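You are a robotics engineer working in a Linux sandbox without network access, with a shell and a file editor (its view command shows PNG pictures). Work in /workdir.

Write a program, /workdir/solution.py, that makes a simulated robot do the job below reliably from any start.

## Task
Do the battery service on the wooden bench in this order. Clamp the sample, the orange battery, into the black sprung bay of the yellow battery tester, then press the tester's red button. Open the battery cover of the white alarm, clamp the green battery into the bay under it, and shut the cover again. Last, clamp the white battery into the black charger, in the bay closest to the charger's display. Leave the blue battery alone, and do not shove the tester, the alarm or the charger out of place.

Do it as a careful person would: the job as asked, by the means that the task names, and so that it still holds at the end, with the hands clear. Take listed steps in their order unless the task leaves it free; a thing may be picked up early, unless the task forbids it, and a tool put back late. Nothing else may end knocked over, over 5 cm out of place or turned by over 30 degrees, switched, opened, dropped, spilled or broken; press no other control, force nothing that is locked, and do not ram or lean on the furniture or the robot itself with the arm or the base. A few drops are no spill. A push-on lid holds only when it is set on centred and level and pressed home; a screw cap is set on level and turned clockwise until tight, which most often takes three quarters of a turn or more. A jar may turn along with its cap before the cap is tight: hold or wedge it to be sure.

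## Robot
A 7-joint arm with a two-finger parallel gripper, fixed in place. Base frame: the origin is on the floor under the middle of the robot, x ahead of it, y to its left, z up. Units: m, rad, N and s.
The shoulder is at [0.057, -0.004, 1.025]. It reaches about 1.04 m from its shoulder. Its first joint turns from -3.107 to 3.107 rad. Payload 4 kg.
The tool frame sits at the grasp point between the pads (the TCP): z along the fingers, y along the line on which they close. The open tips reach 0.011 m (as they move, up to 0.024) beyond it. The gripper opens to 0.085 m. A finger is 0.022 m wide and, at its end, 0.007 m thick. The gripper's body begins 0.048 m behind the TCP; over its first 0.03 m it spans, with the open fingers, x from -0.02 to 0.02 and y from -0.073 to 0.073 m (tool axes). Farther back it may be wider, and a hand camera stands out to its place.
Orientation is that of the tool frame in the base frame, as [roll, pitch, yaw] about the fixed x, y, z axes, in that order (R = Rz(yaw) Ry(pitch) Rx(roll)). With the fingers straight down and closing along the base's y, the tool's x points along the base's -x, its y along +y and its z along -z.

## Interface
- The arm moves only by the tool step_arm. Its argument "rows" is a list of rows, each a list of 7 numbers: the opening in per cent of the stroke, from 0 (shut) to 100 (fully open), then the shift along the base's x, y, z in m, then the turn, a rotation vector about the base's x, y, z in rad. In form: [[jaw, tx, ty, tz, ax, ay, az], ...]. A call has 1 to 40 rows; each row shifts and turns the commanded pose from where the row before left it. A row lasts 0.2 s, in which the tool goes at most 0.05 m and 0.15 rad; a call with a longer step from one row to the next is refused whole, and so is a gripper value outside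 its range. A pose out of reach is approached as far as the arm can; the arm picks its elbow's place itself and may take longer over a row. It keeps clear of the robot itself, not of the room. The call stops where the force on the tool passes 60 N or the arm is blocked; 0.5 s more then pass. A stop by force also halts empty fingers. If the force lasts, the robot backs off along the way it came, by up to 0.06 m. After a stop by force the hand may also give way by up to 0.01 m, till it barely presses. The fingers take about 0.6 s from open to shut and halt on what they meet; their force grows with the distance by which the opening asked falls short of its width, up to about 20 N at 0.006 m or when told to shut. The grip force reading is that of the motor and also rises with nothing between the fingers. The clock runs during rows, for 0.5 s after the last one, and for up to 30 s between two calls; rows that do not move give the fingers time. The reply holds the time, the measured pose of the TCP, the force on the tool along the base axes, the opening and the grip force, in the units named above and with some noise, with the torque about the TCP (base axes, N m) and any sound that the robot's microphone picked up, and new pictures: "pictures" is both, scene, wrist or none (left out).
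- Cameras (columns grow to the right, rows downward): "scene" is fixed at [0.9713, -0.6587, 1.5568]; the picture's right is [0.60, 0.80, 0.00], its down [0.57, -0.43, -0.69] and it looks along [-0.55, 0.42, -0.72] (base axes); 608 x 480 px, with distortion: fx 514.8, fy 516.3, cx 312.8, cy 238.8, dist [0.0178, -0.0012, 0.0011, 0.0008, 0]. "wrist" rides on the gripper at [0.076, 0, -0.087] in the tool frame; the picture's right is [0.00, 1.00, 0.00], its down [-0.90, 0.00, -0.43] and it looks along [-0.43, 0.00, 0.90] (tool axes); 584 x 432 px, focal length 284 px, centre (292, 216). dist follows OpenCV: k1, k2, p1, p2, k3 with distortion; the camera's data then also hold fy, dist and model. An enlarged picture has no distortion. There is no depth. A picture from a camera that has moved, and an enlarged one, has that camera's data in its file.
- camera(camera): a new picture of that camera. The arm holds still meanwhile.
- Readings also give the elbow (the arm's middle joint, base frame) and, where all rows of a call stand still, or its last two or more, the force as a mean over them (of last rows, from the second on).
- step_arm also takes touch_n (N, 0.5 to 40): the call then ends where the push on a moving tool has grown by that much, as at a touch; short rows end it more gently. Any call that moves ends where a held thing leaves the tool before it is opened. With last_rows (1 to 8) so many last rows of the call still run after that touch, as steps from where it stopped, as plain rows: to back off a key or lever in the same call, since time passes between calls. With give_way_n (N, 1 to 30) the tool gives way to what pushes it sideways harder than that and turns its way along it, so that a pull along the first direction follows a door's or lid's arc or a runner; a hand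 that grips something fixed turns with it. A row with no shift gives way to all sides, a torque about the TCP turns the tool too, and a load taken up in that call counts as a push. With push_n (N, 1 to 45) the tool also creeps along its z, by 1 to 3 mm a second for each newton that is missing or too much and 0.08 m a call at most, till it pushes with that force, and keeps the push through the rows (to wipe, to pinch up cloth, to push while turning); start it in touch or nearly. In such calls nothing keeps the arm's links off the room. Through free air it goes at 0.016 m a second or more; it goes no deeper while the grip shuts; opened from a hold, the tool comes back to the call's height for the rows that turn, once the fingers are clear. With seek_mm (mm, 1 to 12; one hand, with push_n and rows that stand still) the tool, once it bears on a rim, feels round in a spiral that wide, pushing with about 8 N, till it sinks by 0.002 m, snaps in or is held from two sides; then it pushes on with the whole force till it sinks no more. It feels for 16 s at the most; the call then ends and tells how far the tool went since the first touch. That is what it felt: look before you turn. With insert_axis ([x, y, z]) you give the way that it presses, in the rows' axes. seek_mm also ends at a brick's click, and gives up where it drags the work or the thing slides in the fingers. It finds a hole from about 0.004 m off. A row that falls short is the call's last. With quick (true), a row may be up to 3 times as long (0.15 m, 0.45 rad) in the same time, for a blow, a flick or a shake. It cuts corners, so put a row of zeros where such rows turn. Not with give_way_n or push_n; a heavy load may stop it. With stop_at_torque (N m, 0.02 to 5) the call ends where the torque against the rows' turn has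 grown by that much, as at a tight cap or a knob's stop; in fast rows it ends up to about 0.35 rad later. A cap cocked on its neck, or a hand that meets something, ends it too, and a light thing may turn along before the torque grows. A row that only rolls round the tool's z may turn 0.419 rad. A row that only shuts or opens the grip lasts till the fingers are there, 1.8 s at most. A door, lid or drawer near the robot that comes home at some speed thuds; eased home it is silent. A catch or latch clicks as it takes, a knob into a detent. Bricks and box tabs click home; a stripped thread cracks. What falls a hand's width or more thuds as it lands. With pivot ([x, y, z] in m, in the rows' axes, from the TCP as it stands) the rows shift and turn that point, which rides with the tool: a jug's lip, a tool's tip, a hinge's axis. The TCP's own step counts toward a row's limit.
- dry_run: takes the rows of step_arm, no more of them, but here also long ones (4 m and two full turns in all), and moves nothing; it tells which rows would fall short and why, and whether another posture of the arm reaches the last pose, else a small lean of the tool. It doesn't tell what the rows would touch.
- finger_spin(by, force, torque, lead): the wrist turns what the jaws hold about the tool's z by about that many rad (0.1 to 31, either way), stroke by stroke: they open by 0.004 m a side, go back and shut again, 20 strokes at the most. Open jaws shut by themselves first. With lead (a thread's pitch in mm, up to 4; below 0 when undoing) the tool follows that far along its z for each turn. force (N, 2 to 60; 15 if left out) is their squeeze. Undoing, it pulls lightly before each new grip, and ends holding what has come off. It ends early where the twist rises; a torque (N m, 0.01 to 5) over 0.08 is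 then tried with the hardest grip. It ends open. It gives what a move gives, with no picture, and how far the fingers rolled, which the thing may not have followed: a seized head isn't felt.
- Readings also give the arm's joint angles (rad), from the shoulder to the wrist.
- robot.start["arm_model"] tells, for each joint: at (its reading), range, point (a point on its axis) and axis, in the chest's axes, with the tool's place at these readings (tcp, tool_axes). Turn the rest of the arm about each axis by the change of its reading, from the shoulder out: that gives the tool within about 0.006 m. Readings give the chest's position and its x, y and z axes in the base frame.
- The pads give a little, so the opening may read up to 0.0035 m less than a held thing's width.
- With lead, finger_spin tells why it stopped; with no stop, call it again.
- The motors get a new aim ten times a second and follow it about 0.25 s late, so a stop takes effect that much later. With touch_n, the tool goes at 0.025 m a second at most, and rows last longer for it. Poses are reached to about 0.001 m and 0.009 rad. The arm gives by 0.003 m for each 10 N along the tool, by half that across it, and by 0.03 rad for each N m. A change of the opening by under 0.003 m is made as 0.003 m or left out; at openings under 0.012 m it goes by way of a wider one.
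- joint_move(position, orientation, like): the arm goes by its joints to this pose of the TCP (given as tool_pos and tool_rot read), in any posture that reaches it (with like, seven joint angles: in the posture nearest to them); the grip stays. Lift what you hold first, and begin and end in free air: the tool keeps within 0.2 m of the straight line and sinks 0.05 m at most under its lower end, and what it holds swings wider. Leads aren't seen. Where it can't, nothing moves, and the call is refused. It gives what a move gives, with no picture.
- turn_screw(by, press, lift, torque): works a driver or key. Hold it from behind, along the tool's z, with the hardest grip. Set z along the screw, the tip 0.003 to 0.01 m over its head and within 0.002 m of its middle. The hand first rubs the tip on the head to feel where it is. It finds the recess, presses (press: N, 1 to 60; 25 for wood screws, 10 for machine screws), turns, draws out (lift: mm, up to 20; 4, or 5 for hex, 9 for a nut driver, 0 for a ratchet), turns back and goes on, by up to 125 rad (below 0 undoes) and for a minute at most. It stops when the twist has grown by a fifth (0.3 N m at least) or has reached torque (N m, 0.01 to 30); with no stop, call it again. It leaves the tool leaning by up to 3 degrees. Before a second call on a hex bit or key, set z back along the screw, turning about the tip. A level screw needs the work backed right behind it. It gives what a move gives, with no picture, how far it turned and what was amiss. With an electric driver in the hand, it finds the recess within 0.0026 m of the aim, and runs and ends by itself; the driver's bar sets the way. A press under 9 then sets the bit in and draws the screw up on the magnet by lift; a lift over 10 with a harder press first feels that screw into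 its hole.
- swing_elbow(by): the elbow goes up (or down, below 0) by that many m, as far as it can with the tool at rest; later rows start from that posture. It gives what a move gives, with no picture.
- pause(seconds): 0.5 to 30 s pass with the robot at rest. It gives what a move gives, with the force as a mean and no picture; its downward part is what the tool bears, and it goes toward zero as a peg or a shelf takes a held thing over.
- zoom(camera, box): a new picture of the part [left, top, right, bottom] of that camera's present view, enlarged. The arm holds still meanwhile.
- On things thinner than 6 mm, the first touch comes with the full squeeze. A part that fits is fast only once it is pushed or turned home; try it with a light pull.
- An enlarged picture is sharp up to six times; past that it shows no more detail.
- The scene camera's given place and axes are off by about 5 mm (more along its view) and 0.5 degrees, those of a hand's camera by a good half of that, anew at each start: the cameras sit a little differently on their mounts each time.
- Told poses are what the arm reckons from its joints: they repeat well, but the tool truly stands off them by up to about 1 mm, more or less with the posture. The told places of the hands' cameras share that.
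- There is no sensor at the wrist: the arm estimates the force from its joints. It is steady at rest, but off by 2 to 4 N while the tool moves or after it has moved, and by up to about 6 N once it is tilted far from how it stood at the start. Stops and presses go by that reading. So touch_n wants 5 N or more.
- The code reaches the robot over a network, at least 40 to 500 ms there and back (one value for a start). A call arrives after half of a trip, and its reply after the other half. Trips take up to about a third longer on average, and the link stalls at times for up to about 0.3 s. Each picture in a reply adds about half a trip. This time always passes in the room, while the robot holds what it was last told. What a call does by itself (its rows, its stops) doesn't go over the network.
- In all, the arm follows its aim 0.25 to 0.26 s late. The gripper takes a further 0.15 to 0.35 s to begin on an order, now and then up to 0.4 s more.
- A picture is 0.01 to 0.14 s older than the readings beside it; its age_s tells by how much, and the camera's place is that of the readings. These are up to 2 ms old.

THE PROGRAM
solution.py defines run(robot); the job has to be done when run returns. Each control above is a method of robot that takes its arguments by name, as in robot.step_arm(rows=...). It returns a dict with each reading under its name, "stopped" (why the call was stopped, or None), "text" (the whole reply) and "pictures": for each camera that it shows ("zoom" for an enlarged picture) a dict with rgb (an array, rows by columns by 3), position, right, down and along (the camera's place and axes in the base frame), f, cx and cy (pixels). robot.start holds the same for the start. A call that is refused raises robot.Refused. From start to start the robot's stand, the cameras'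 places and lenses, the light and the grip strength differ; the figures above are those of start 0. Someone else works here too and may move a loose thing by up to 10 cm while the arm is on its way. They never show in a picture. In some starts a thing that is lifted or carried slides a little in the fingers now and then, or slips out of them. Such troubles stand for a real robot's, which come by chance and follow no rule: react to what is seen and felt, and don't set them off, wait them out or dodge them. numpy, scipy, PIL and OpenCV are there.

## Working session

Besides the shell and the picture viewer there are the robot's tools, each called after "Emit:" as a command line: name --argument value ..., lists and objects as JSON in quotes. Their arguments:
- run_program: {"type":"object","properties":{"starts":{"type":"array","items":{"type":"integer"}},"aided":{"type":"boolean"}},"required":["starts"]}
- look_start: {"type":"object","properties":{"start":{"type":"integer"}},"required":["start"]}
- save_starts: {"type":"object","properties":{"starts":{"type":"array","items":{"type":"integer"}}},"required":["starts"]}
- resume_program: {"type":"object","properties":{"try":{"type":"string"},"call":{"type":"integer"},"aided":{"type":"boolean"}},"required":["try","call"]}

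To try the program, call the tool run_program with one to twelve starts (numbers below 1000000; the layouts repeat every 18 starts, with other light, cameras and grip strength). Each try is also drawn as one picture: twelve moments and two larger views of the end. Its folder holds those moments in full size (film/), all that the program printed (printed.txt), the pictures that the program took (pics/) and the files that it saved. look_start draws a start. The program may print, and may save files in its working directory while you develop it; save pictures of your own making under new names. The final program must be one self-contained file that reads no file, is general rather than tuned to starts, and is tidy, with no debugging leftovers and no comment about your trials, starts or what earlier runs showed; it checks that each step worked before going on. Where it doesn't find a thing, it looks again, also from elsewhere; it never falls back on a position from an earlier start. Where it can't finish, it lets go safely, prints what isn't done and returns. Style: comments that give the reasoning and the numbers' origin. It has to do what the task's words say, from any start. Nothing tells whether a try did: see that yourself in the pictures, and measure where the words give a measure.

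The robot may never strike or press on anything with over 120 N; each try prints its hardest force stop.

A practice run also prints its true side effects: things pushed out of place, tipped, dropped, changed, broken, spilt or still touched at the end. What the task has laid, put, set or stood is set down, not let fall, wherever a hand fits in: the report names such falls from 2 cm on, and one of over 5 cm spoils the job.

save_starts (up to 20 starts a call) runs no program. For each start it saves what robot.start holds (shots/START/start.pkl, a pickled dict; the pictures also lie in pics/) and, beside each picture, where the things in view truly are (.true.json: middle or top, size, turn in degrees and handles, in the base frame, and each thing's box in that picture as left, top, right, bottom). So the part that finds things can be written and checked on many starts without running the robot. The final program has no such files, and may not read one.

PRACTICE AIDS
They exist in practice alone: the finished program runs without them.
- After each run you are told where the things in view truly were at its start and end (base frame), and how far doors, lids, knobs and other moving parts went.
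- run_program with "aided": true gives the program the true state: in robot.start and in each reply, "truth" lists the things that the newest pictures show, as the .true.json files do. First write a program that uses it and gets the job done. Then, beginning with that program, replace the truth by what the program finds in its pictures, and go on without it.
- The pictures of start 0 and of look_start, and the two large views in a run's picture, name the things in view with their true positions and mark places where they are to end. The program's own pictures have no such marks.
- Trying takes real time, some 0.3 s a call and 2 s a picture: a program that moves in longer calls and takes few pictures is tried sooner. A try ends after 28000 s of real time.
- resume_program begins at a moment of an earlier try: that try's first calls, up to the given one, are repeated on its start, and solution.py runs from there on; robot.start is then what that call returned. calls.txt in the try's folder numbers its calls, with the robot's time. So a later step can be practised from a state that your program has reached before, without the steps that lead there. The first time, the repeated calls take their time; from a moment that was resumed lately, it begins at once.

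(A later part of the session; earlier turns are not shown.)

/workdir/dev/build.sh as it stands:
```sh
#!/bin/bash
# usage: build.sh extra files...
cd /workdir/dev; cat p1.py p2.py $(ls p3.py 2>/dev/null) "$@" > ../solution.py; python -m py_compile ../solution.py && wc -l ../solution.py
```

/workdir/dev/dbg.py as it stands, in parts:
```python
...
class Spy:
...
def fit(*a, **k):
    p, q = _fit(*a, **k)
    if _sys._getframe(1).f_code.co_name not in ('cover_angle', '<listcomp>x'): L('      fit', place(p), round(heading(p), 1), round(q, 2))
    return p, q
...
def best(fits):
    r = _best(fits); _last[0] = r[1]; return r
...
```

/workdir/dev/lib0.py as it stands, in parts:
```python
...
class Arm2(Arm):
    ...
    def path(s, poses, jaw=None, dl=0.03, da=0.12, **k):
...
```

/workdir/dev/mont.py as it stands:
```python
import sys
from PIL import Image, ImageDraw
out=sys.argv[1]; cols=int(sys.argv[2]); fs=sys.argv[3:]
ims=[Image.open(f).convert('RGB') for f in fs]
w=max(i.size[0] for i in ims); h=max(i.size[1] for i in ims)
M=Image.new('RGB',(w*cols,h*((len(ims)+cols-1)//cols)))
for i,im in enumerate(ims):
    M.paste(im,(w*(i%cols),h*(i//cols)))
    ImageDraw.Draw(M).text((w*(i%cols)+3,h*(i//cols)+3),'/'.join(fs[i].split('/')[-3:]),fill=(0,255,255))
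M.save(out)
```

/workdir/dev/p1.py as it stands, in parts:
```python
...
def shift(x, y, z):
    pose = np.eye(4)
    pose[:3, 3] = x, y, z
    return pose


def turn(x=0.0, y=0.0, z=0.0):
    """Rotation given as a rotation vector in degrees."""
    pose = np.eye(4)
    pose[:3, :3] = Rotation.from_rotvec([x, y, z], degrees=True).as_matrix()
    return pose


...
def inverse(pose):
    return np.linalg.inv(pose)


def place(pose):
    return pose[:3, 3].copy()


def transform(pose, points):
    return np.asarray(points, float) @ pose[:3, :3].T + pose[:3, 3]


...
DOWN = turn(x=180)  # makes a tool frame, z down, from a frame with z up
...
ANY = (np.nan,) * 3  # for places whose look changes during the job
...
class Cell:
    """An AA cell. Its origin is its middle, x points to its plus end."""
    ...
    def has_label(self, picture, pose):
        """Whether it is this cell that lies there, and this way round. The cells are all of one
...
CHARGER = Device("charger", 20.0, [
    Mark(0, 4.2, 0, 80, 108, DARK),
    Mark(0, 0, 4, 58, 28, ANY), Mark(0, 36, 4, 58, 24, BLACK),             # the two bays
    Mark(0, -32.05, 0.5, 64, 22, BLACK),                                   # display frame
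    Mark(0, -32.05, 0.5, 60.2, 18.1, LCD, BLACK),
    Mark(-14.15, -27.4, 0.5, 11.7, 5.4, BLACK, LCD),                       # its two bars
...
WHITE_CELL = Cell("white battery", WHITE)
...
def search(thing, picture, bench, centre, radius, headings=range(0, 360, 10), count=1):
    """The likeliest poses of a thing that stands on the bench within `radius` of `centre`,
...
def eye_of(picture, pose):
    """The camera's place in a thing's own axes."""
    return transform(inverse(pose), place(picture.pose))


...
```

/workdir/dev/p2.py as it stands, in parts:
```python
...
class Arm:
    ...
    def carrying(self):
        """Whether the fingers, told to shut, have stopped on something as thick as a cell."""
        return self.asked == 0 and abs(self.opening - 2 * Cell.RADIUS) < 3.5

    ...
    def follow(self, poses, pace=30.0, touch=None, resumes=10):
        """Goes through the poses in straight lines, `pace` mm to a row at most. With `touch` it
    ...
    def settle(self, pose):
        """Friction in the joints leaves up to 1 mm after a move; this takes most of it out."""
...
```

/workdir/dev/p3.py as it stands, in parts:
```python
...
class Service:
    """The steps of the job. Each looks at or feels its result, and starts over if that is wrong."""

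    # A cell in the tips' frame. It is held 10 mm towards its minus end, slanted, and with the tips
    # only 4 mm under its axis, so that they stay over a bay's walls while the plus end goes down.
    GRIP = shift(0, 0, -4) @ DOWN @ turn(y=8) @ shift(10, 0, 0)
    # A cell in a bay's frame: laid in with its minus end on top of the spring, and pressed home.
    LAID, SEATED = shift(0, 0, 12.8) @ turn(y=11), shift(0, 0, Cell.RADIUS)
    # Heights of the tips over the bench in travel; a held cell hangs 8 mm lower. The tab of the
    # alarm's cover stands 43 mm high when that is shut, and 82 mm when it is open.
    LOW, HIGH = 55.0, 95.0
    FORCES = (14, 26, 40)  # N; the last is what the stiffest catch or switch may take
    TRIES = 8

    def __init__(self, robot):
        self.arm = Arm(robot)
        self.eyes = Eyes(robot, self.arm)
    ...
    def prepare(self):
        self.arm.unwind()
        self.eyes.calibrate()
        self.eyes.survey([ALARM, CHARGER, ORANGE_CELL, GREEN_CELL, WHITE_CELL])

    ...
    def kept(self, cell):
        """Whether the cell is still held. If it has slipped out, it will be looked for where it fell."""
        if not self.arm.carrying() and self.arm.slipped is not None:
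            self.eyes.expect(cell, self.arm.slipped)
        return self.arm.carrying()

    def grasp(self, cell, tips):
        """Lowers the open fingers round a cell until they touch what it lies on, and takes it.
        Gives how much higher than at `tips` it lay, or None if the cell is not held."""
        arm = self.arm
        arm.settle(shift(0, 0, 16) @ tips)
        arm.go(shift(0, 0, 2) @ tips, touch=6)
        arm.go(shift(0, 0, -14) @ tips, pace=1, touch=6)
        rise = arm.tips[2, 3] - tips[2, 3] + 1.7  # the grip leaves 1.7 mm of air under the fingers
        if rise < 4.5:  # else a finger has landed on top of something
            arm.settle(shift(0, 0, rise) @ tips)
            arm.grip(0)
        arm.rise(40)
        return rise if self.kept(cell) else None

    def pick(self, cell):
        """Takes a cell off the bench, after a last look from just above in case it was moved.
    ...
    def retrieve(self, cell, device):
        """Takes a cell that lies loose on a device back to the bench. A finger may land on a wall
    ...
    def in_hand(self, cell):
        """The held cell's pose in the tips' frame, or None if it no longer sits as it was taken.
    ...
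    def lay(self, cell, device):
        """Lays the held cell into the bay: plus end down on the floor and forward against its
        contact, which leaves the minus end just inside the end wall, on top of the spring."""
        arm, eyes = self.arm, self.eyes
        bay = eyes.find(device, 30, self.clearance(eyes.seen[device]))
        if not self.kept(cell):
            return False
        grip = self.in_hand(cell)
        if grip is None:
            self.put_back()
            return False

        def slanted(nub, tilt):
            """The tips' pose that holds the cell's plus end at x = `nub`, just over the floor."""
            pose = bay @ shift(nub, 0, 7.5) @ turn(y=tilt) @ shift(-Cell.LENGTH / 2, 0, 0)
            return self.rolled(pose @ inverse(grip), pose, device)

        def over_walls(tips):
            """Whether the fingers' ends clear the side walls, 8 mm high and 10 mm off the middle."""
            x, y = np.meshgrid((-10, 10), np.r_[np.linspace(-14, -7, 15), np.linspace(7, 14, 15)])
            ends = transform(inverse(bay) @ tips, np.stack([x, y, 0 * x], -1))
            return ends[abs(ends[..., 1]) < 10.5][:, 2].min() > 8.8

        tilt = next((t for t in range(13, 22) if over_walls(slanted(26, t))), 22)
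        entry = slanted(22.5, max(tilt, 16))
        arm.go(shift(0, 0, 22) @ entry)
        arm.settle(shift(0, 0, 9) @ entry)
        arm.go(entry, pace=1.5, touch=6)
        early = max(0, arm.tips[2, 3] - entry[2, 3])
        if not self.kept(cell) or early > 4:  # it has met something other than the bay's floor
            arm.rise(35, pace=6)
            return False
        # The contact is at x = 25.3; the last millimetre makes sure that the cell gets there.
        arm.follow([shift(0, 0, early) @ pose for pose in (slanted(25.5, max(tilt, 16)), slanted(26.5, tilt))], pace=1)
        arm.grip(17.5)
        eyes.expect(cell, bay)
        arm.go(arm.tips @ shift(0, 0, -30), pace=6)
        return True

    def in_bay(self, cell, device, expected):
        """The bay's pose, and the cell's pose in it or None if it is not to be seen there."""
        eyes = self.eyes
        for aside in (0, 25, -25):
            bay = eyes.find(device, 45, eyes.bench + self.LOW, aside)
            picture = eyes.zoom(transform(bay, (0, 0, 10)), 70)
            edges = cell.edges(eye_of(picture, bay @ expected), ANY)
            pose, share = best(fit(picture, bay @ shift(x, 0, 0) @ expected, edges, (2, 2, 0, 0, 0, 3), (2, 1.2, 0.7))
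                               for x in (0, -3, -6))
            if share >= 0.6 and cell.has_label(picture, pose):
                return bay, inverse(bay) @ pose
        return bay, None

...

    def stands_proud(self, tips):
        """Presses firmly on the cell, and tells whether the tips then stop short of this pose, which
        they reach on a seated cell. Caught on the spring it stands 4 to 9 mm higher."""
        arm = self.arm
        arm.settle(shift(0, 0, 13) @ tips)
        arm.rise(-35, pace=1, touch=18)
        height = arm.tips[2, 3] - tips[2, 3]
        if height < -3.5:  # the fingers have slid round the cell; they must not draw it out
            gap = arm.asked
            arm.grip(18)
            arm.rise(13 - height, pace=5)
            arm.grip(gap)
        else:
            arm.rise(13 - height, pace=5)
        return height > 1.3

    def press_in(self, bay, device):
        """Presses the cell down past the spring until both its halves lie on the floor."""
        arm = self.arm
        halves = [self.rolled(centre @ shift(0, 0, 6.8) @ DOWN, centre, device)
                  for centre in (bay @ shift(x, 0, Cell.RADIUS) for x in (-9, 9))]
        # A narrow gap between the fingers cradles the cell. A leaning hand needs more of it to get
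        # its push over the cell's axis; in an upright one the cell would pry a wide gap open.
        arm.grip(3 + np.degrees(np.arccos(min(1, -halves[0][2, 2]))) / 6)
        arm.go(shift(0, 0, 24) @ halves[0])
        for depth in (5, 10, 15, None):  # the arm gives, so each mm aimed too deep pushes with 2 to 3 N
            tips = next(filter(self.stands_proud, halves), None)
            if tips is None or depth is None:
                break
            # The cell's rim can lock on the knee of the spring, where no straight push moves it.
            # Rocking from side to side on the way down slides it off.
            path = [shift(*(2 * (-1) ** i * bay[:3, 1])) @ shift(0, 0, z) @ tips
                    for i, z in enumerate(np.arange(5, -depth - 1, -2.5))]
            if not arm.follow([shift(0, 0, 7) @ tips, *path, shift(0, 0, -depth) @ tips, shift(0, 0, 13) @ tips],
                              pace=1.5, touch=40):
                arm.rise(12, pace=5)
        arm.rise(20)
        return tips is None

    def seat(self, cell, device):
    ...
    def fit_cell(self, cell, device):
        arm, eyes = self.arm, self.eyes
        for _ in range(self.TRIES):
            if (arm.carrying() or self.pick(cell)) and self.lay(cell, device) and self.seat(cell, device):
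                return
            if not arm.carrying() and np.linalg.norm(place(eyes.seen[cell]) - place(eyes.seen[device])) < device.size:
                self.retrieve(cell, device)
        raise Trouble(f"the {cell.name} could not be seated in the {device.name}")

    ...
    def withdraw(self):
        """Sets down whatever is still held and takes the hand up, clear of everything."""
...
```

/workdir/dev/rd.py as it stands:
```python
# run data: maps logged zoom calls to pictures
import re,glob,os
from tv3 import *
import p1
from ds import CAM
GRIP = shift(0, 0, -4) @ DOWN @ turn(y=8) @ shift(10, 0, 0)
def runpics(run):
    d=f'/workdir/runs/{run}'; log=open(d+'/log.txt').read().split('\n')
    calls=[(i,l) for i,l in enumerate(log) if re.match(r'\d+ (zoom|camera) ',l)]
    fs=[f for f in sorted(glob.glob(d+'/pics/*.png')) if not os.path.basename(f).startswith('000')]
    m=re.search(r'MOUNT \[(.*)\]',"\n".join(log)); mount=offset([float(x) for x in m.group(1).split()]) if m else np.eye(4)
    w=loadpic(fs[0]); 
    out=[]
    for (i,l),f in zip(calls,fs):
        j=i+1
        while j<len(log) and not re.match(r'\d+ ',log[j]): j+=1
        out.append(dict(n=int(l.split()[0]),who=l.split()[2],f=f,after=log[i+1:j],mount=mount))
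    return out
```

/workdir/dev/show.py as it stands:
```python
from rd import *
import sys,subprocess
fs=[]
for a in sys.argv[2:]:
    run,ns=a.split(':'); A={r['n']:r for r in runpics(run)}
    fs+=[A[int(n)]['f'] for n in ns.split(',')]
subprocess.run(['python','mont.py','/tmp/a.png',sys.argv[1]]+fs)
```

```bash
cd /workdir/dev; python show.py 3 027_start39:272,281,312 027_start42:314,325,351; for d in ../runs/02[0-7]_start*; do python - "$d" <<'EOF'
import sys,re
t=open(sys.argv[1]+'/log.txt').read()
if '@PICK whi True' not in t: sys.exit()
t=t[t.index('@PICK whi True'):]
m=re.findall(r'lay t\d+ \[\s*([\d.]+)',t)
if m and float(m[0])>730: print(sys.argv[1][8:],' '.join(re.sub(r' q\S+','',l[1:]) for l in t.split('\n') if re.match('@(bay|18N|seated|hand|DROP)',l))[:260])
EOF
done
```

```text
020_start18 hand 4.1 T(5 0 -0 t103) bay 0.1 0.5 -1.6 T(-0 1 12 t102) seated True bay 0.0 0.6 -1.4 T(1 1 7 t90)
020_start21 hand 0.0 T(-1 0 -1 t103) bay 0.4 1.5 -1.9 T(-0 1 12 t101) seated True bay 0.3 -0.8 -0.1 T(1 1 8 t90)
022_start1008 hand -0.5 bay 0.4 0.5 -1.4 18N -0.9 18N -1.8 seated True bay 0.6 -1.0 -0.0
022_start345678 hand 0.3 bay 0.0 0.4 -1.9 18N -2.1 18N -1.7 seated True bay -0.1 0.7 -1.2
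022_start47112 hand 0.0 bay 0.1 0.5 -1.8 18N -1.8 18N -1.8 seated True bay 0.5 -0.8 -0.0
022_start512340 hand -0.6 bay 0.3 0.4 -2.6 18N -2.1 18N -2.2 seated True bay -0.1 -0.9 -0.1
022_start900003 hand -0.4 bay 0.3 0.9 -1.6 18N -1.5 18N -1.7 seated True bay 0.5 -1.0 0.2
023_start24 DROP [ 461. -192.  929.] hand -0.4 T(-0 0 0 t104) bay 0.2 1.1 -1.6 T(-0 1 13 t102) 18N -2.2 18N -1.9 seated True bay 0.4 -0.5 0.2 T(1 1 7 t90)
025_start36 hand 0.6 T(1 0 1 t92) DROP [ 750. -435.  928.]
027_start39 DROP [ 620. -298.  928.] hand 0.9 T(-0 1 -0 t103) bay 0.0 1.5 -1.8 T(-0 1 12 t101) 18N 4.5 18N 5.4 18N 4.1 18N 4.3 seated False bay NONE T(0 4 14 t93) hand -0.3 T(-1 0 -0 t103) bay 0.3 0.8 -3.3 T(1 1 13 t103) 18N 1.9 18N 1.2 18N -0.0 seated True bay NONE T(1 1
027_start42 hand 0.6 T(1 -0 -0 t103) DROP [ 750. -435.  913.] hand -0.4 T(-0 -0 0 t103) bay 0.2 1.9 -2.7 T(1 2 12 t103) 18N 7.8 18N -7.7 18N -4.2 seated True bay NONE T(0 2 9 t94)
```

View /tmp/a.png

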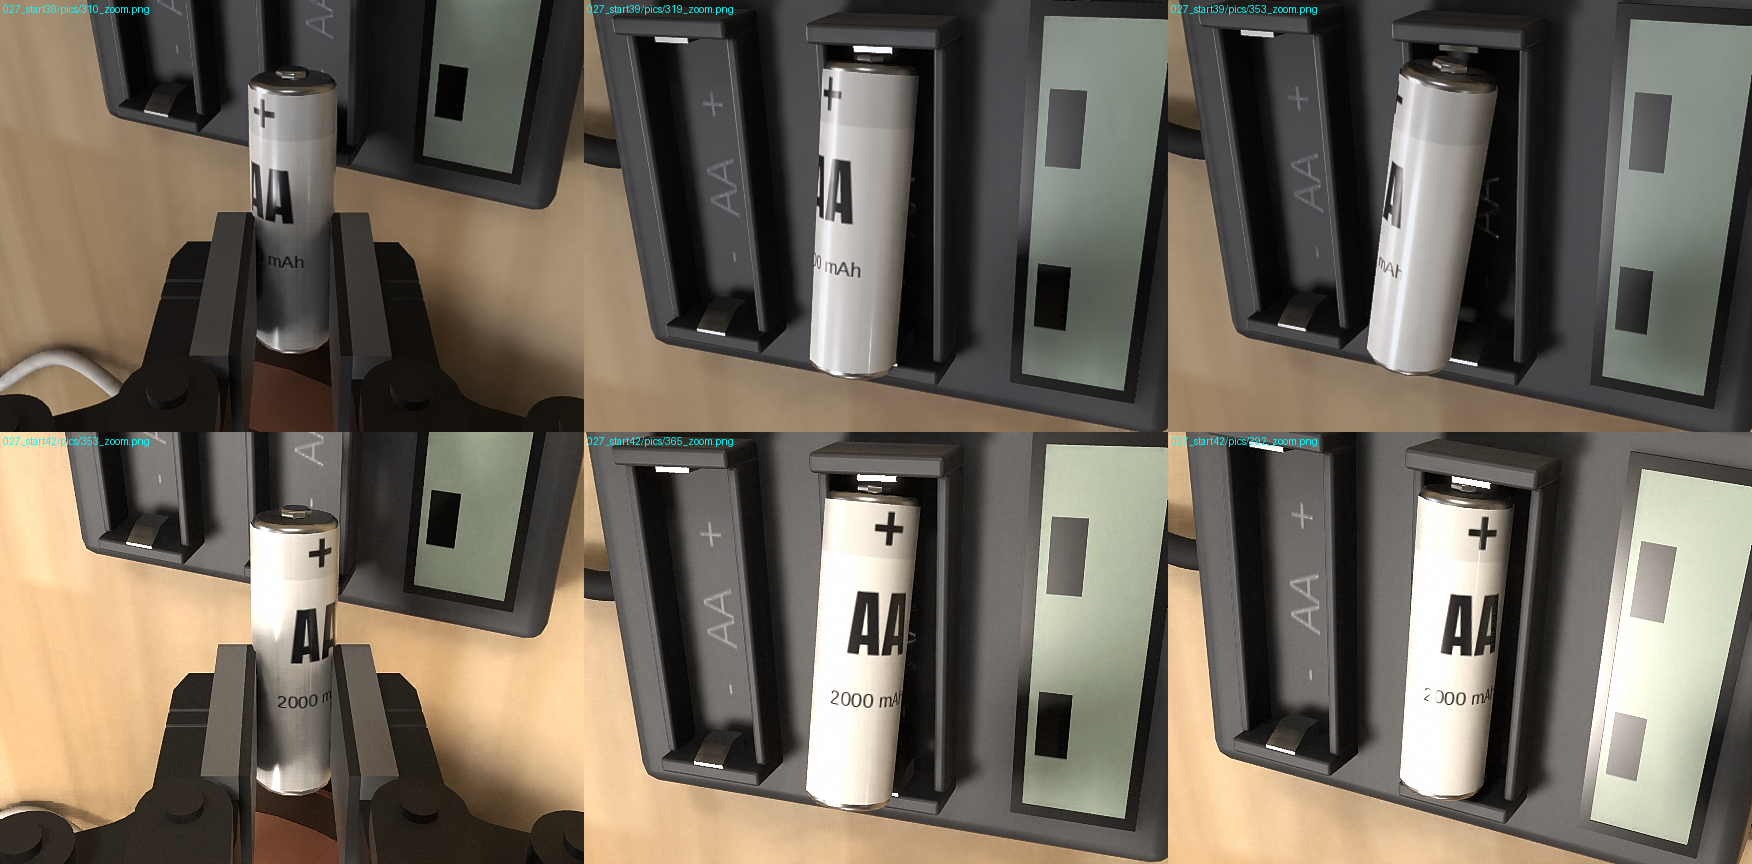

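```bash
cd /workdir/dev; cat > tv45.py <<'EOF'
import re,glob,sys,numpy as np
from collections import defaultdict
D=defaultdict(list)
for d in sorted(glob.glob('/workdir/runs/%s_start*'%sys.argv[1])):
    L=open(d+'/log.txt').read().split('\n')
    for i,l in enumerate(L):
        if l!='@lay True': continue
        P=[np.array([float(x) for x in re.search(r'\[([^\]]*)\]',m)[1].split()]) for m in L[i-2:i] if '[' in m]
        if len(P)<2: continue
        b=next((m for m in L[i:i+60] if m.startswith('@bay')),None)
        if not b or 'NONE' in b: continue
        dev=next(re.match(r' +search (\w+)',m)[1] for m in L[i:] if 'search' in m)
        x,y,h=[float(v) for v in b.split()[1:4]]
        u=(P[1]-P[0]); u/=np.linalg.norm(u)
        ax=np.radians(45 if dev=='tester' else -135); yv=np.array([-np.sin(ax),np.cos(ax),0])
        roll=np.degrees(np.arcsin(-u@yv))
        D[dev,int(round(P[0][0]/35))].append((roll,y-25*np.sin(np.radians(h)),y+25*np.sin(np.radians(h)),x))
for k in sorted(D):
    a=np.array(D[k]); print(k,len(a),'lean %.0f'%a[:,0].mean(),'minus y %.1f+-%.1f [%.1f %.1f]'%(a[:,1].mean(),a[:,1].std(),a[:,1].min(),a[:,1].max()),'plus y %.1f+-%.1f'%(a[:,2].mean(),a[:,2].std()),'x %.1f'%a[:,3].mean())
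EOF
python tv45.py '02[0-7]'; python - <<'EOF'
import sys; sys.path.insert(0,'/workdir/dev')
from p1 import *
GRIP = shift(0, 0, -4) @ DOWN @ turn(y=8) @ shift(10, 0, 0)
for lean in (0,6,10,15,20,23,26):
    def tips(t):
        pose=shift(26,0,7.5)@turn(y=t)@shift(-25.1,0,0); return pose@turn(x=lean)@inverse(GRIP)
    def ow(T):
        x, y = np.meshgrid((-10, 10), np.r_[np.linspace(-14, -7, 15), np.linspace(7, 14, 15)])
        e = transform(T, np.stack([x, y, 0 * x], -1)); return e[abs(e[..., 1]) < 10.5][:, 2].min()>8.8
    print(lean,next((t for t in range(13,22) if ow(tips(t))),22))
EOF
```

```text
('alarm', 10) 13 lean 6 minus y -0.3+-0.6 [-2.1 0.2] plus y 0.3+-0.3 x -0.0
('alarm', 11) 16 lean 6 minus y -0.2+-0.4 [-0.7 0.4] plus y 0.0+-0.5 x 0.0
('alarm', 13) 11 lean 6 minus y -0.4+-0.3 [-0.8 0.1] plus y -0.3+-0.5 x -0.1
('charger', 18) 1 lean 3 minus y 0.7+-0.0 [0.7 0.7] plus y 0.9+-0.0 x 0.4
('charger', 19) 9 lean 4 minus y 0.3+-0.4 [-0.4 1.0] plus y 0.1+-0.4 x 0.1
('charger', 20) 16 lean 12 minus y 0.6+-0.7 [-0.2 2.2] plus y -0.2+-0.5 x 0.1
('charger', 22) 11 lean 22 minus y 1.8+-0.6 [1.1 3.1] plus y 0.0+-0.5 x 0.2
('tester', 13) 15 lean -0 minus y -0.8+-0.4 [-1.8 -0.2] plus y -0.1+-0.3 x -0.1
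('tester', 14) 15 lean 0 minus y -0.8+-0.5 [-1.9 0.1] plus y -0.0+-0.4 x -0.1
('tester', 16) 12 lean 0 minus y -0.7+-0.6 [-1.3 0.9] plus y -0.0+-0.3 x -0.0
0 13
6 13
10 14
15 16
20 18
23 19
26 21
```

```bash
cd /workdir/dev; cat > tv46.py <<'EOF'
import re,glob,sys,numpy as np
from collections import defaultdict
D=defaultdict(list); O=[]
for d in sorted(glob.glob('/workdir/runs/%s_start*'%sys.argv[1])):
    L=open(d+'/log.txt').read().split('\n'); H=[]; dev=None
    for i,l in enumerate(L):
        m=re.match(r' +search (\w+)',l)
        if m: dev=m[1]
        if l.startswith('@bay'): H=[]; 
        if l.startswith('@18N'): H.append(float(l.split()[1].rstrip('c'))); x=float(re.search(r'\[\s*([\d.]+)',L[i-1])[1])
        if l.startswith('@seated') and H:
            b=next((m for m in L[i:i+80] if m.startswith('@bay')),'')
            if 'True' in l and 'NONE' not in b: D[dev,int(round(x/35))].append(H[-2:]+[float(b.split()[4][1:])])
            if len(H)>2 or 'NONE' in b or min(H)<-3.5: O.append((d[14:].replace('_start',':'),dev[:3],H,b[5:]))
for k in sorted(D):
    a=np.array(D[k]); print(k,len(a),'minus %.1f [%.1f %.1f]'%(a[:,0].mean(),a[:,0].min(),a[:,0].max()),'plus %.1f [%.1f %.1f]'%(a[:,1].mean(),a[:,1].min(),a[:,1].max()),'q>=',a[:,2].min())
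for o in O: print(*o)
EOF
python tv46.py '02[2-7]'
```

```text
('alarm', 10) 10 minus -0.5 [-0.9 -0.2] plus -0.6 [-0.9 -0.4] q>= 0.82
('alarm', 11) 10 minus -0.6 [-1.1 -0.1] plus -0.7 [-1.1 -0.4] q>= 0.81
('alarm', 13) 9 minus -0.5 [-1.9 0.2] plus -0.8 [-1.7 -0.5] q>= 0.75
('charger', 18) 7 minus -0.5 [-0.7 0.0] plus -0.5 [-1.0 -0.2] q>= 0.91
('charger', 19) 10 minus -1.2 [-1.9 -0.6] plus -1.4 [-2.1 -1.0] q>= 0.85
('charger', 21) 6 minus -1.8 [-2.2 -0.9] plus -1.8 [-2.2 -1.7] q>= 0.7
('tester', 13) 10 minus -0.4 [-0.7 -0.1] plus -0.5 [-0.7 -0.1] q>= 0.94
('tester', 14) 11 minus -0.4 [-0.6 0.0] plus -0.4 [-0.7 -0.1] q>= 0.9
('tester', 16) 10 minus -0.3 [-0.8 0.0] plus -0.4 [-0.7 -0.1] q>= 0.87
022:1008 tes [5.0, -0.0, -0.4] -0.0 -1.0 1.1 q0.94
022:77777 tes [5.7, 0.0, -0.1] 0.1 -0.2 1.7 q0.90
022:8881 tes [4.8, -0.5, -0.7] -0.1 -0.5 1.5 q0.95
025:36 tes [5.2, 0.0, -0.1] -0.1 -1.6 0.3 q0.94 T(1 -1 7 t90)
027:39 cha [4.5, 5.4, 4.1, 4.3] NONE q0.52 T(0 4 14 t93)
027:39 cha [1.9, 1.2, -0.0] NONE q0.77 T(1 1 9 t94)
027:42 cha [7.8, -7.7, -4.2] NONE q0.53 T(0 2 9 t94)
```

```bash
cd /workdir/dev; f=../runs/027_start22/log.txt; n=$(grep -n "DROP \[ 649" $f | cut -d: -f1); tail -n +$((n-5)) $f | grep -v "      fit\|      search" | head -20 | cut -c1-170; echo; f=../runs/027_start34/log.txt; n=$(grep -n "ONTOP" $f | head -1| cut -d: -f1); tail -n +$n $f | grep -v "      fit\|      search" | head -32 | cut -c1-150
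```

```text
313 step_arm<settle t579 [ 652.5 -401.9  892.6] F [-0.1  0.   1.5] w14.5 q [ 0.3  0.5  1.5 -1.6] e1.22 
314 step_arm<settle t580 [ 652.9 -402.7  893.4] F [-1.4 -0.3  1.3] w14.5 q [ 0.3  0.5  1.5 -1.6] e1.22 
315 step_arm<lay t582 [ 652.9 -402.4  890.4] F [0.  0.2 1.3] w14.5 q [ 0.3  0.5  1.5 -1.6] e1.22 
316 step_arm<lay t583 [ 652.6 -402.1  887.4] F [-0.3 -0.4  2.6] w20.7 q [ 0.3  0.5  1.5 -1.6] e1.22 
317 step_arm<lay t585 [ 652.5 -402.   887.7] F [-0.2 -0.5  2.7] w12.1 q [ 0.3  0.5  1.5 -1.6] e1.22 mean force: [-0.22, -0.56, 2.51]
@DROP [ 649. -403.  912.]
318 step_arm<rise t586 [ 652.  -402.   900.4] F [-0.4 -0.7 -0.3] w0.0 q [ 0.3  0.5  1.5 -1.6] e1.22 stopped in row 3: the held thing left the tool; the commanded pose is 
@lay False
319 step_arm<arc<travel t590 [ 364.6 -130.9  902.1] F [ 1.  -0.6  1.1] w0.0 q [ 0.4  2.1  0.9 -1.8] e1.44 
320 zoom zoom<measure<find<_find
321 camera picture<find<_find<pick
322 step_arm<arc<travel t594 [ 374.2 -122.5  903.9] F [ 1.4 -0.6  2.7] w0.0 q [ 0.3  1.9  1.  -2.2] e1.42 
323 zoom zoom<measure<find<_find
324 camera picture<find<_find<pick
325 step_arm<arc<travel t599 [ 355.2 -140.8  921.6] F [-0.4 -0.2  1.4] w0.0 q [ 0.4  2.1  0.9 -1.4] e1.44 
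326 zoom zoom<measure<find<_find
327 camera picture<find<_find<pick
328 step_arm<arc<travel t608 [ 394.5 -187.9 1144.7] F [-0.9  1.   0.7] w0.0 q [ 0.3  1.7  1.2 -0.1] e1.44 
329 camera picture<lookouts<survey<find
330 zoom zoom<measure<scan<survey

@ONTOP [-0.0, 0.0, 1.0] 0.87 [-24.0, -24.0, 7.0]
73 step_arm<grip<retrieve<g t171 [ 452.5 -133.   934.1] F [-0.1 -1.1  2.6] w18.8 q [-1.4  1.7  1.3  0.3] e1.34 mean force: [-0.08, -1.08, 2.6]
74 step_arm<retrieve t173 [ 475.3 -112.6  899.4] F [-0.2 -1.4  1.1] w18.8 q [-1.4  1.8  1.1  0.3] e1.31 
75 step_arm<settle t175 [ 474.8 -111.6  886. ] F [-0.1 -0.4  0.8] w18.8 q [-1.4  1.8  1.1  0.3] e1.31 
76 step_arm<settle t176 [ 474.1 -112.6  886.4] F [ 0.9 -1.4  1. ] w18.8 q [-1.4  1.8  1.1  0.3] e1.31 
77 step_arm<settle t176 [ 475.2 -112.1  885.5] F [-1.7 -0.4  1.1] w18.8 q [-1.4  1.8  1.1  0.3] e1.31 
78 step_arm<grasp t178 [ 475.6 -112.8  874.9] F [-0.9 -0.1  6.3] w18.8 q [-1.4  1.9  1.1  0.3] e1.31 
79 step_arm<grasp t179 [ 475.9 -113.1  875.2] F [-1.7 -1.4  2.8] w18.8 q [-1.4  1.9  1.1  0.3] e1.31 stopped in row 5: the force on the tool changed b
80 step_arm<rise t180 [ 474.5 -112.5  914.2] F [ 1.1  1.1 -0.4] w18.8 q [-1.4  1.8  1.1  0.4] e1.32 
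@touch 7.0
81 step_arm<arc<travel t182 [ 469.  -114.4  925.4] F [ 1.4 -1.2  0.5] w18.8 q [-1.3  1.7  1.3  0.3] e1.33 
82 zoom zoom<on_top<_on_top<retrieve
83 step_arm<arc<travel t187 [ 451.6 -132.2  933.7] F [ 1.3 -1.8  1. ] w18.8 q [-1.4  1.7  1.3  0.4] e1.34 
84 zoom zoom<on_top<_on_top<retrieve
@ONTOP [0.0, -0.0, 1.0] 0.92 [-24.0, -23.0, 7.0]
85 step_arm<grip<retrieve<g t191 [ 451.9 -132.4  933.9] F [ 1.2 -1.8  1.1] w18.8 q [-1.4  1.7  1.3  0.4] e1.34 mean force: [1.13, -1.74, 1.04]
86 step_arm<retrieve t194 [ 482.7 -102.8  901. ] F [ 1.4 -1.3 -1.1] w18.8 q [-1.4  1.8  1.1  0.3] e1.32 
87 step_arm<settle t195 [ 483.4 -103.9  886.2] F [ 0.2 -0.5  1.5] w18.8 q [-1.4  1.8  1.1  0.3] e1.31 
88 step_arm<settle t196 [ 483.2 -104.2  886.5] F [ 0.4 -1.8  1.4] w18.8 q [-1.4  1.8  1.1  0.3] e1.31 
89 step_arm<settle t197 [ 483.1 -102.4  886.6] F [ 0.2 -0.5 -1.6] w18.8 q [-1.4  1.8  1.1  0.3] e1.31 
90 step_arm<grasp t199 [ 483.4 -102.6  877.9] F [ 1.  -2.4  2.8] w18.8 q [-1.4  1.8  1.1  0.3] e1.31 stopped in row 1: the force on the tool changed b
91 step_arm<grasp t200 [ 483.8 -103.   877.8] F [ 1.7 -2.1  3.1] w18.8 q [-1.3  1.8  1.1  0.3] e1.31 stopped in row 6: the force on the tool changed b
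92 step_arm<rise t202 [ 483.  -102.8  917.6] F [ 0.9 -0.6  0.8] w18.8 q [-1.4  1.8  1.1  0.3] e1.32 
@touch 9.1
93 step_arm<arc<travel t203 [ 468.9 -115.2  925.3] F [0.2 0.1 1.3] w18.8 q [-1.3  1.7  1.3  0.3] e1.33 
94 zoom zoom<on_top<_on_top<retrieve
95 step_arm<arc<travel t208 [ 452.  -131.6  934.5] F [ 0.7 -1.   0.1] w18.8 q [-1.4  1.7  1.3  0.4] e1.34 
96 zoom zoom<on_top<_on_top<retrieve
@ONTOP [-0.0, 0.0, 1.0] 0.91 [-24.0, -23.0, 7.0]
97 step_arm<grip<retrieve<g t212 [ 452.  -131.6  934.6] F [ 0.7 -1.1  0.1] w18.8 q [-1.4  1.7  1.3  0.4] e1.34 mean force: [0.67, -1.06, 0.12]
98 step_arm<retrieve t215 [ 469.9 -115.   899.9] F [1.5 0.3 0.5] w18.8 q [-1.4  1.8  1.1  0.3] e1.32 
99 step_arm<settle t216 [ 469.9 -115.3  884.9] F [0.7 0.  0.2] w18.8 q [-1.4  1.9  1.1  0.3] e1.31 
```

```bash
cd /workdir/dev; python - <<'EOF'
s=open('p3.py').read()
def rep(a,b):
    global s
    assert s.count(a)==1,a
    s=s.replace(a,b)
rep('''    # A cell in a bay's frame: laid in with its minus end on top of the spring, and pressed home.
    LAID, SEATED = shift(0, 0, 12.8) @ turn(y=11), shift(0, 0, Cell.RADIUS)
''','''    # A cell in a bay's frame: laid in with its minus end on top of the spring, caught on the spring's
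    # knee on the way down, and pressed home.
    LAID, CAUGHT, SEATED = shift(0, 0, 12.8) @ turn(y=11), shift(0, 0, 9.3) @ turn(y=4), shift(0, 0, Cell.RADIUS)
    # Where pressing tips stop, against their place on a seated cell. The pads give up to 2 mm;
    # a caught cell holds them over 1 mm up; any lower than this, and they have slid off it.
    SLID, PROUD = -3.5, 0.8
''')
rep('''        def slanted(nub, tilt):
            """The tips' pose that holds the cell's plus end at x = `nub`, just over the floor."""
            pose = bay @ shift(nub, 0, 7.5) @ turn(y=tilt) @ shift(-Cell.LENGTH / 2, 0, 0)
''','''        def slanted(nub, tilt, skew=0.0):
            """The tips' pose that holds the cell's plus end at x = `nub`, just over the floor."""
            pose = bay @ shift(nub, 0, 7.5) @ turn(z=skew) @ turn(y=tilt) @ shift(-Cell.LENGTH / 2, 0, 0)
''')
rep('''        entry = slanted(22.5, max(tilt, 16))
''','''        # Let go, the minus end falls to 11 degrees. In a leaning hand it slides down the lower finger
        # for about 0.7 of that way, towards the far wall; the aim is turned against that.
        _, sideways, up = (inverse(bay) @ slanted(26, tilt))[:3, 2]
        skew = 0.7 * (tilt - 11) * sideways / -up
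        entry = slanted(22.5, max(tilt, 16), skew)
''')
rep('''        arm.follow([shift(0, 0, early) @ pose for pose in (slanted(25.5, max(tilt, 16)), slanted(26.5, tilt))], pace=1)
''','''        path = slanted(25.5, max(tilt, 16), skew), slanted(26.5, tilt, skew)
        arm.follow([shift(0, 0, early) @ pose for pose in path], pace=1)
''')
rep('''            edges = cell.edges(eye_of(picture, bay @ expected), ANY)
            pose, share = best(fit(picture, bay @ shift(x, 0, 0) @ expected, edges, (2, 2, 0, 0, 0, 3), (2, 1.2, 0.7))
                               for x in (0, -3, -6))
            if share >= 0.6 and cell.has_label(picture, pose):
                return bay, inverse(bay) @ pose
''','''            for lie in (expected, self.CAUGHT):
                edges = cell.edges(eye_of(picture, bay @ lie), ANY)
                pose, share = best(fit(picture, bay @ shift(x, 0, 0) @ lie, edges, (2, 2, 0, 0, 0, 3), (2, 1.2, 0.7))
                                   for x in (0, -3, -6))
                if share >= 0.6 and cell.has_label(picture, pose):
                    return bay, inverse(bay) @ pose
''')
rep(s[s.index("    def stands_proud"):s.index("        arm = self.arm\n        arm.settle(shift(0, 0, 13) @ tips)")],'''    def press_on(self, tips):
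        """Presses firmly on the cell, and gives how far above this pose the tips then stop."""
''')
rep("        if height < -3.5:  # the fingers have slid round the cell; they must not draw it out\n","        if height < self.SLID:  # the fingers may be round the cell; they must not draw it out\n")
rep("        return height > 1.3\n","        return height\n")
rep('''            tips = next(filter(self.stands_proud, halves), None)
            if tips is None or depth is None:
                break
''','''            for tips in halves:
                height = self.press_on(tips)
                if not self.SLID < height < self.PROUD:
                    break
            if height < self.PROUD or depth is None:
                break
''')
rep("        return tips is None\n","        return self.SLID < height < self.PROUD\n")
rep("            if not arm.carrying() and np.linalg.norm(place(eyes.seen[cell])","            if not self.kept(cell) and np.linalg.norm(place(eyes.seen[cell])")
rep("        if not self.kept(cell) or early > 4:","        if not arm.carrying() or early > 4:")
rep('''        if not self.kept(cell):
            return False
        grip = self.in_hand(cell)''','''        if not arm.carrying():
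            return False
        grip = self.in_hand(cell)''')
open('p3.py','w').write(s)
EOF
cat > emu5.py <<'EOF'

# ================= practice only: the charger step alone, laid several times
def run(robot):
    s = Service(Spy(robot)); s.prepare()
    for i in range(2):
        if s.pick(WHITE_CELL) and s.lay(WHITE_CELL, CHARGER):
            s.in_bay(WHITE_CELL, CHARGER, s.LAID); s.retrieve(WHITE_CELL, CHARGER)
    s.fit_cell(WHITE_CELL, CHARGER); s.withdraw()
EOF
./build.sh dbg.py emu5.py; sed -n '/def press_on/,/def seat/p' p3.py
```

```text
1276 ../solution.py
    def press_on(self, tips):
        """Presses firmly on the cell, and gives how far above this pose the tips then stop."""
        arm = self.arm
        arm.settle(shift(0, 0, 13) @ tips)
        arm.rise(-35, pace=1, touch=18)
        height = arm.tips[2, 3] - tips[2, 3]
        if height < self.SLID:  # the fingers may be round the cell; they must not draw it out
            gap = arm.asked
            arm.grip(18)
            arm.rise(13 - height, pace=5)
            arm.grip(gap)
        else:
            arm.rise(13 - height, pace=5)
        return height

    def press_in(self, bay, device):
        """Presses the cell down past the spring until both its halves lie on the floor."""
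        arm = self.arm
        halves = [self.rolled(centre @ shift(0, 0, 6.8) @ DOWN, centre, device)
                  for centre in (bay @ shift(x, 0, Cell.RADIUS) for x in (-9, 9))]
        # A narrow gap between the fingers cradles the cell. A leaning hand needs more of it to get
        # its push over the cell's axis; in an upright one the cell would pry a wide gap open.
        arm.grip(3 + np.degrees(np.arccos(min(1, -halves[0][2, 2]))) / 6)
        arm.go(shift(0, 0, 24) @ halves[0])
        for depth in (5, 10, 15, None):  # the arm gives, so each mm aimed too deep pushes with 2 to 3 N
            for tips in halves:
                height = self.press_on(tips)
                if not self.SLID < height < self.PROUD:
                    break
            if height < self.PROUD or depth is None:
                break
            # The cell's rim can lock on the knee of the spring, where no straight push moves it.
            # Rocking from side to side on the way down slides it off.
            path = [shift(*(2 * (-1) ** i * bay[:3, 1])) @ shift(0, 0, z) @ tips
                    for i, z in enumerate(np.arange(5, -depth - 1, -2.5))]
            if not arm.follow([shift(0, 0, 7) @ tips, *path, shift(0, 0, -depth) @ tips, shift(0, 0, 13) @ tips],
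                              pace=1.5, touch=40):
                arm.rise(12, pace=5)
        arm.rise(20)
        return self.SLID < height < self.PROUD

    def seat(self, cell, device):
```

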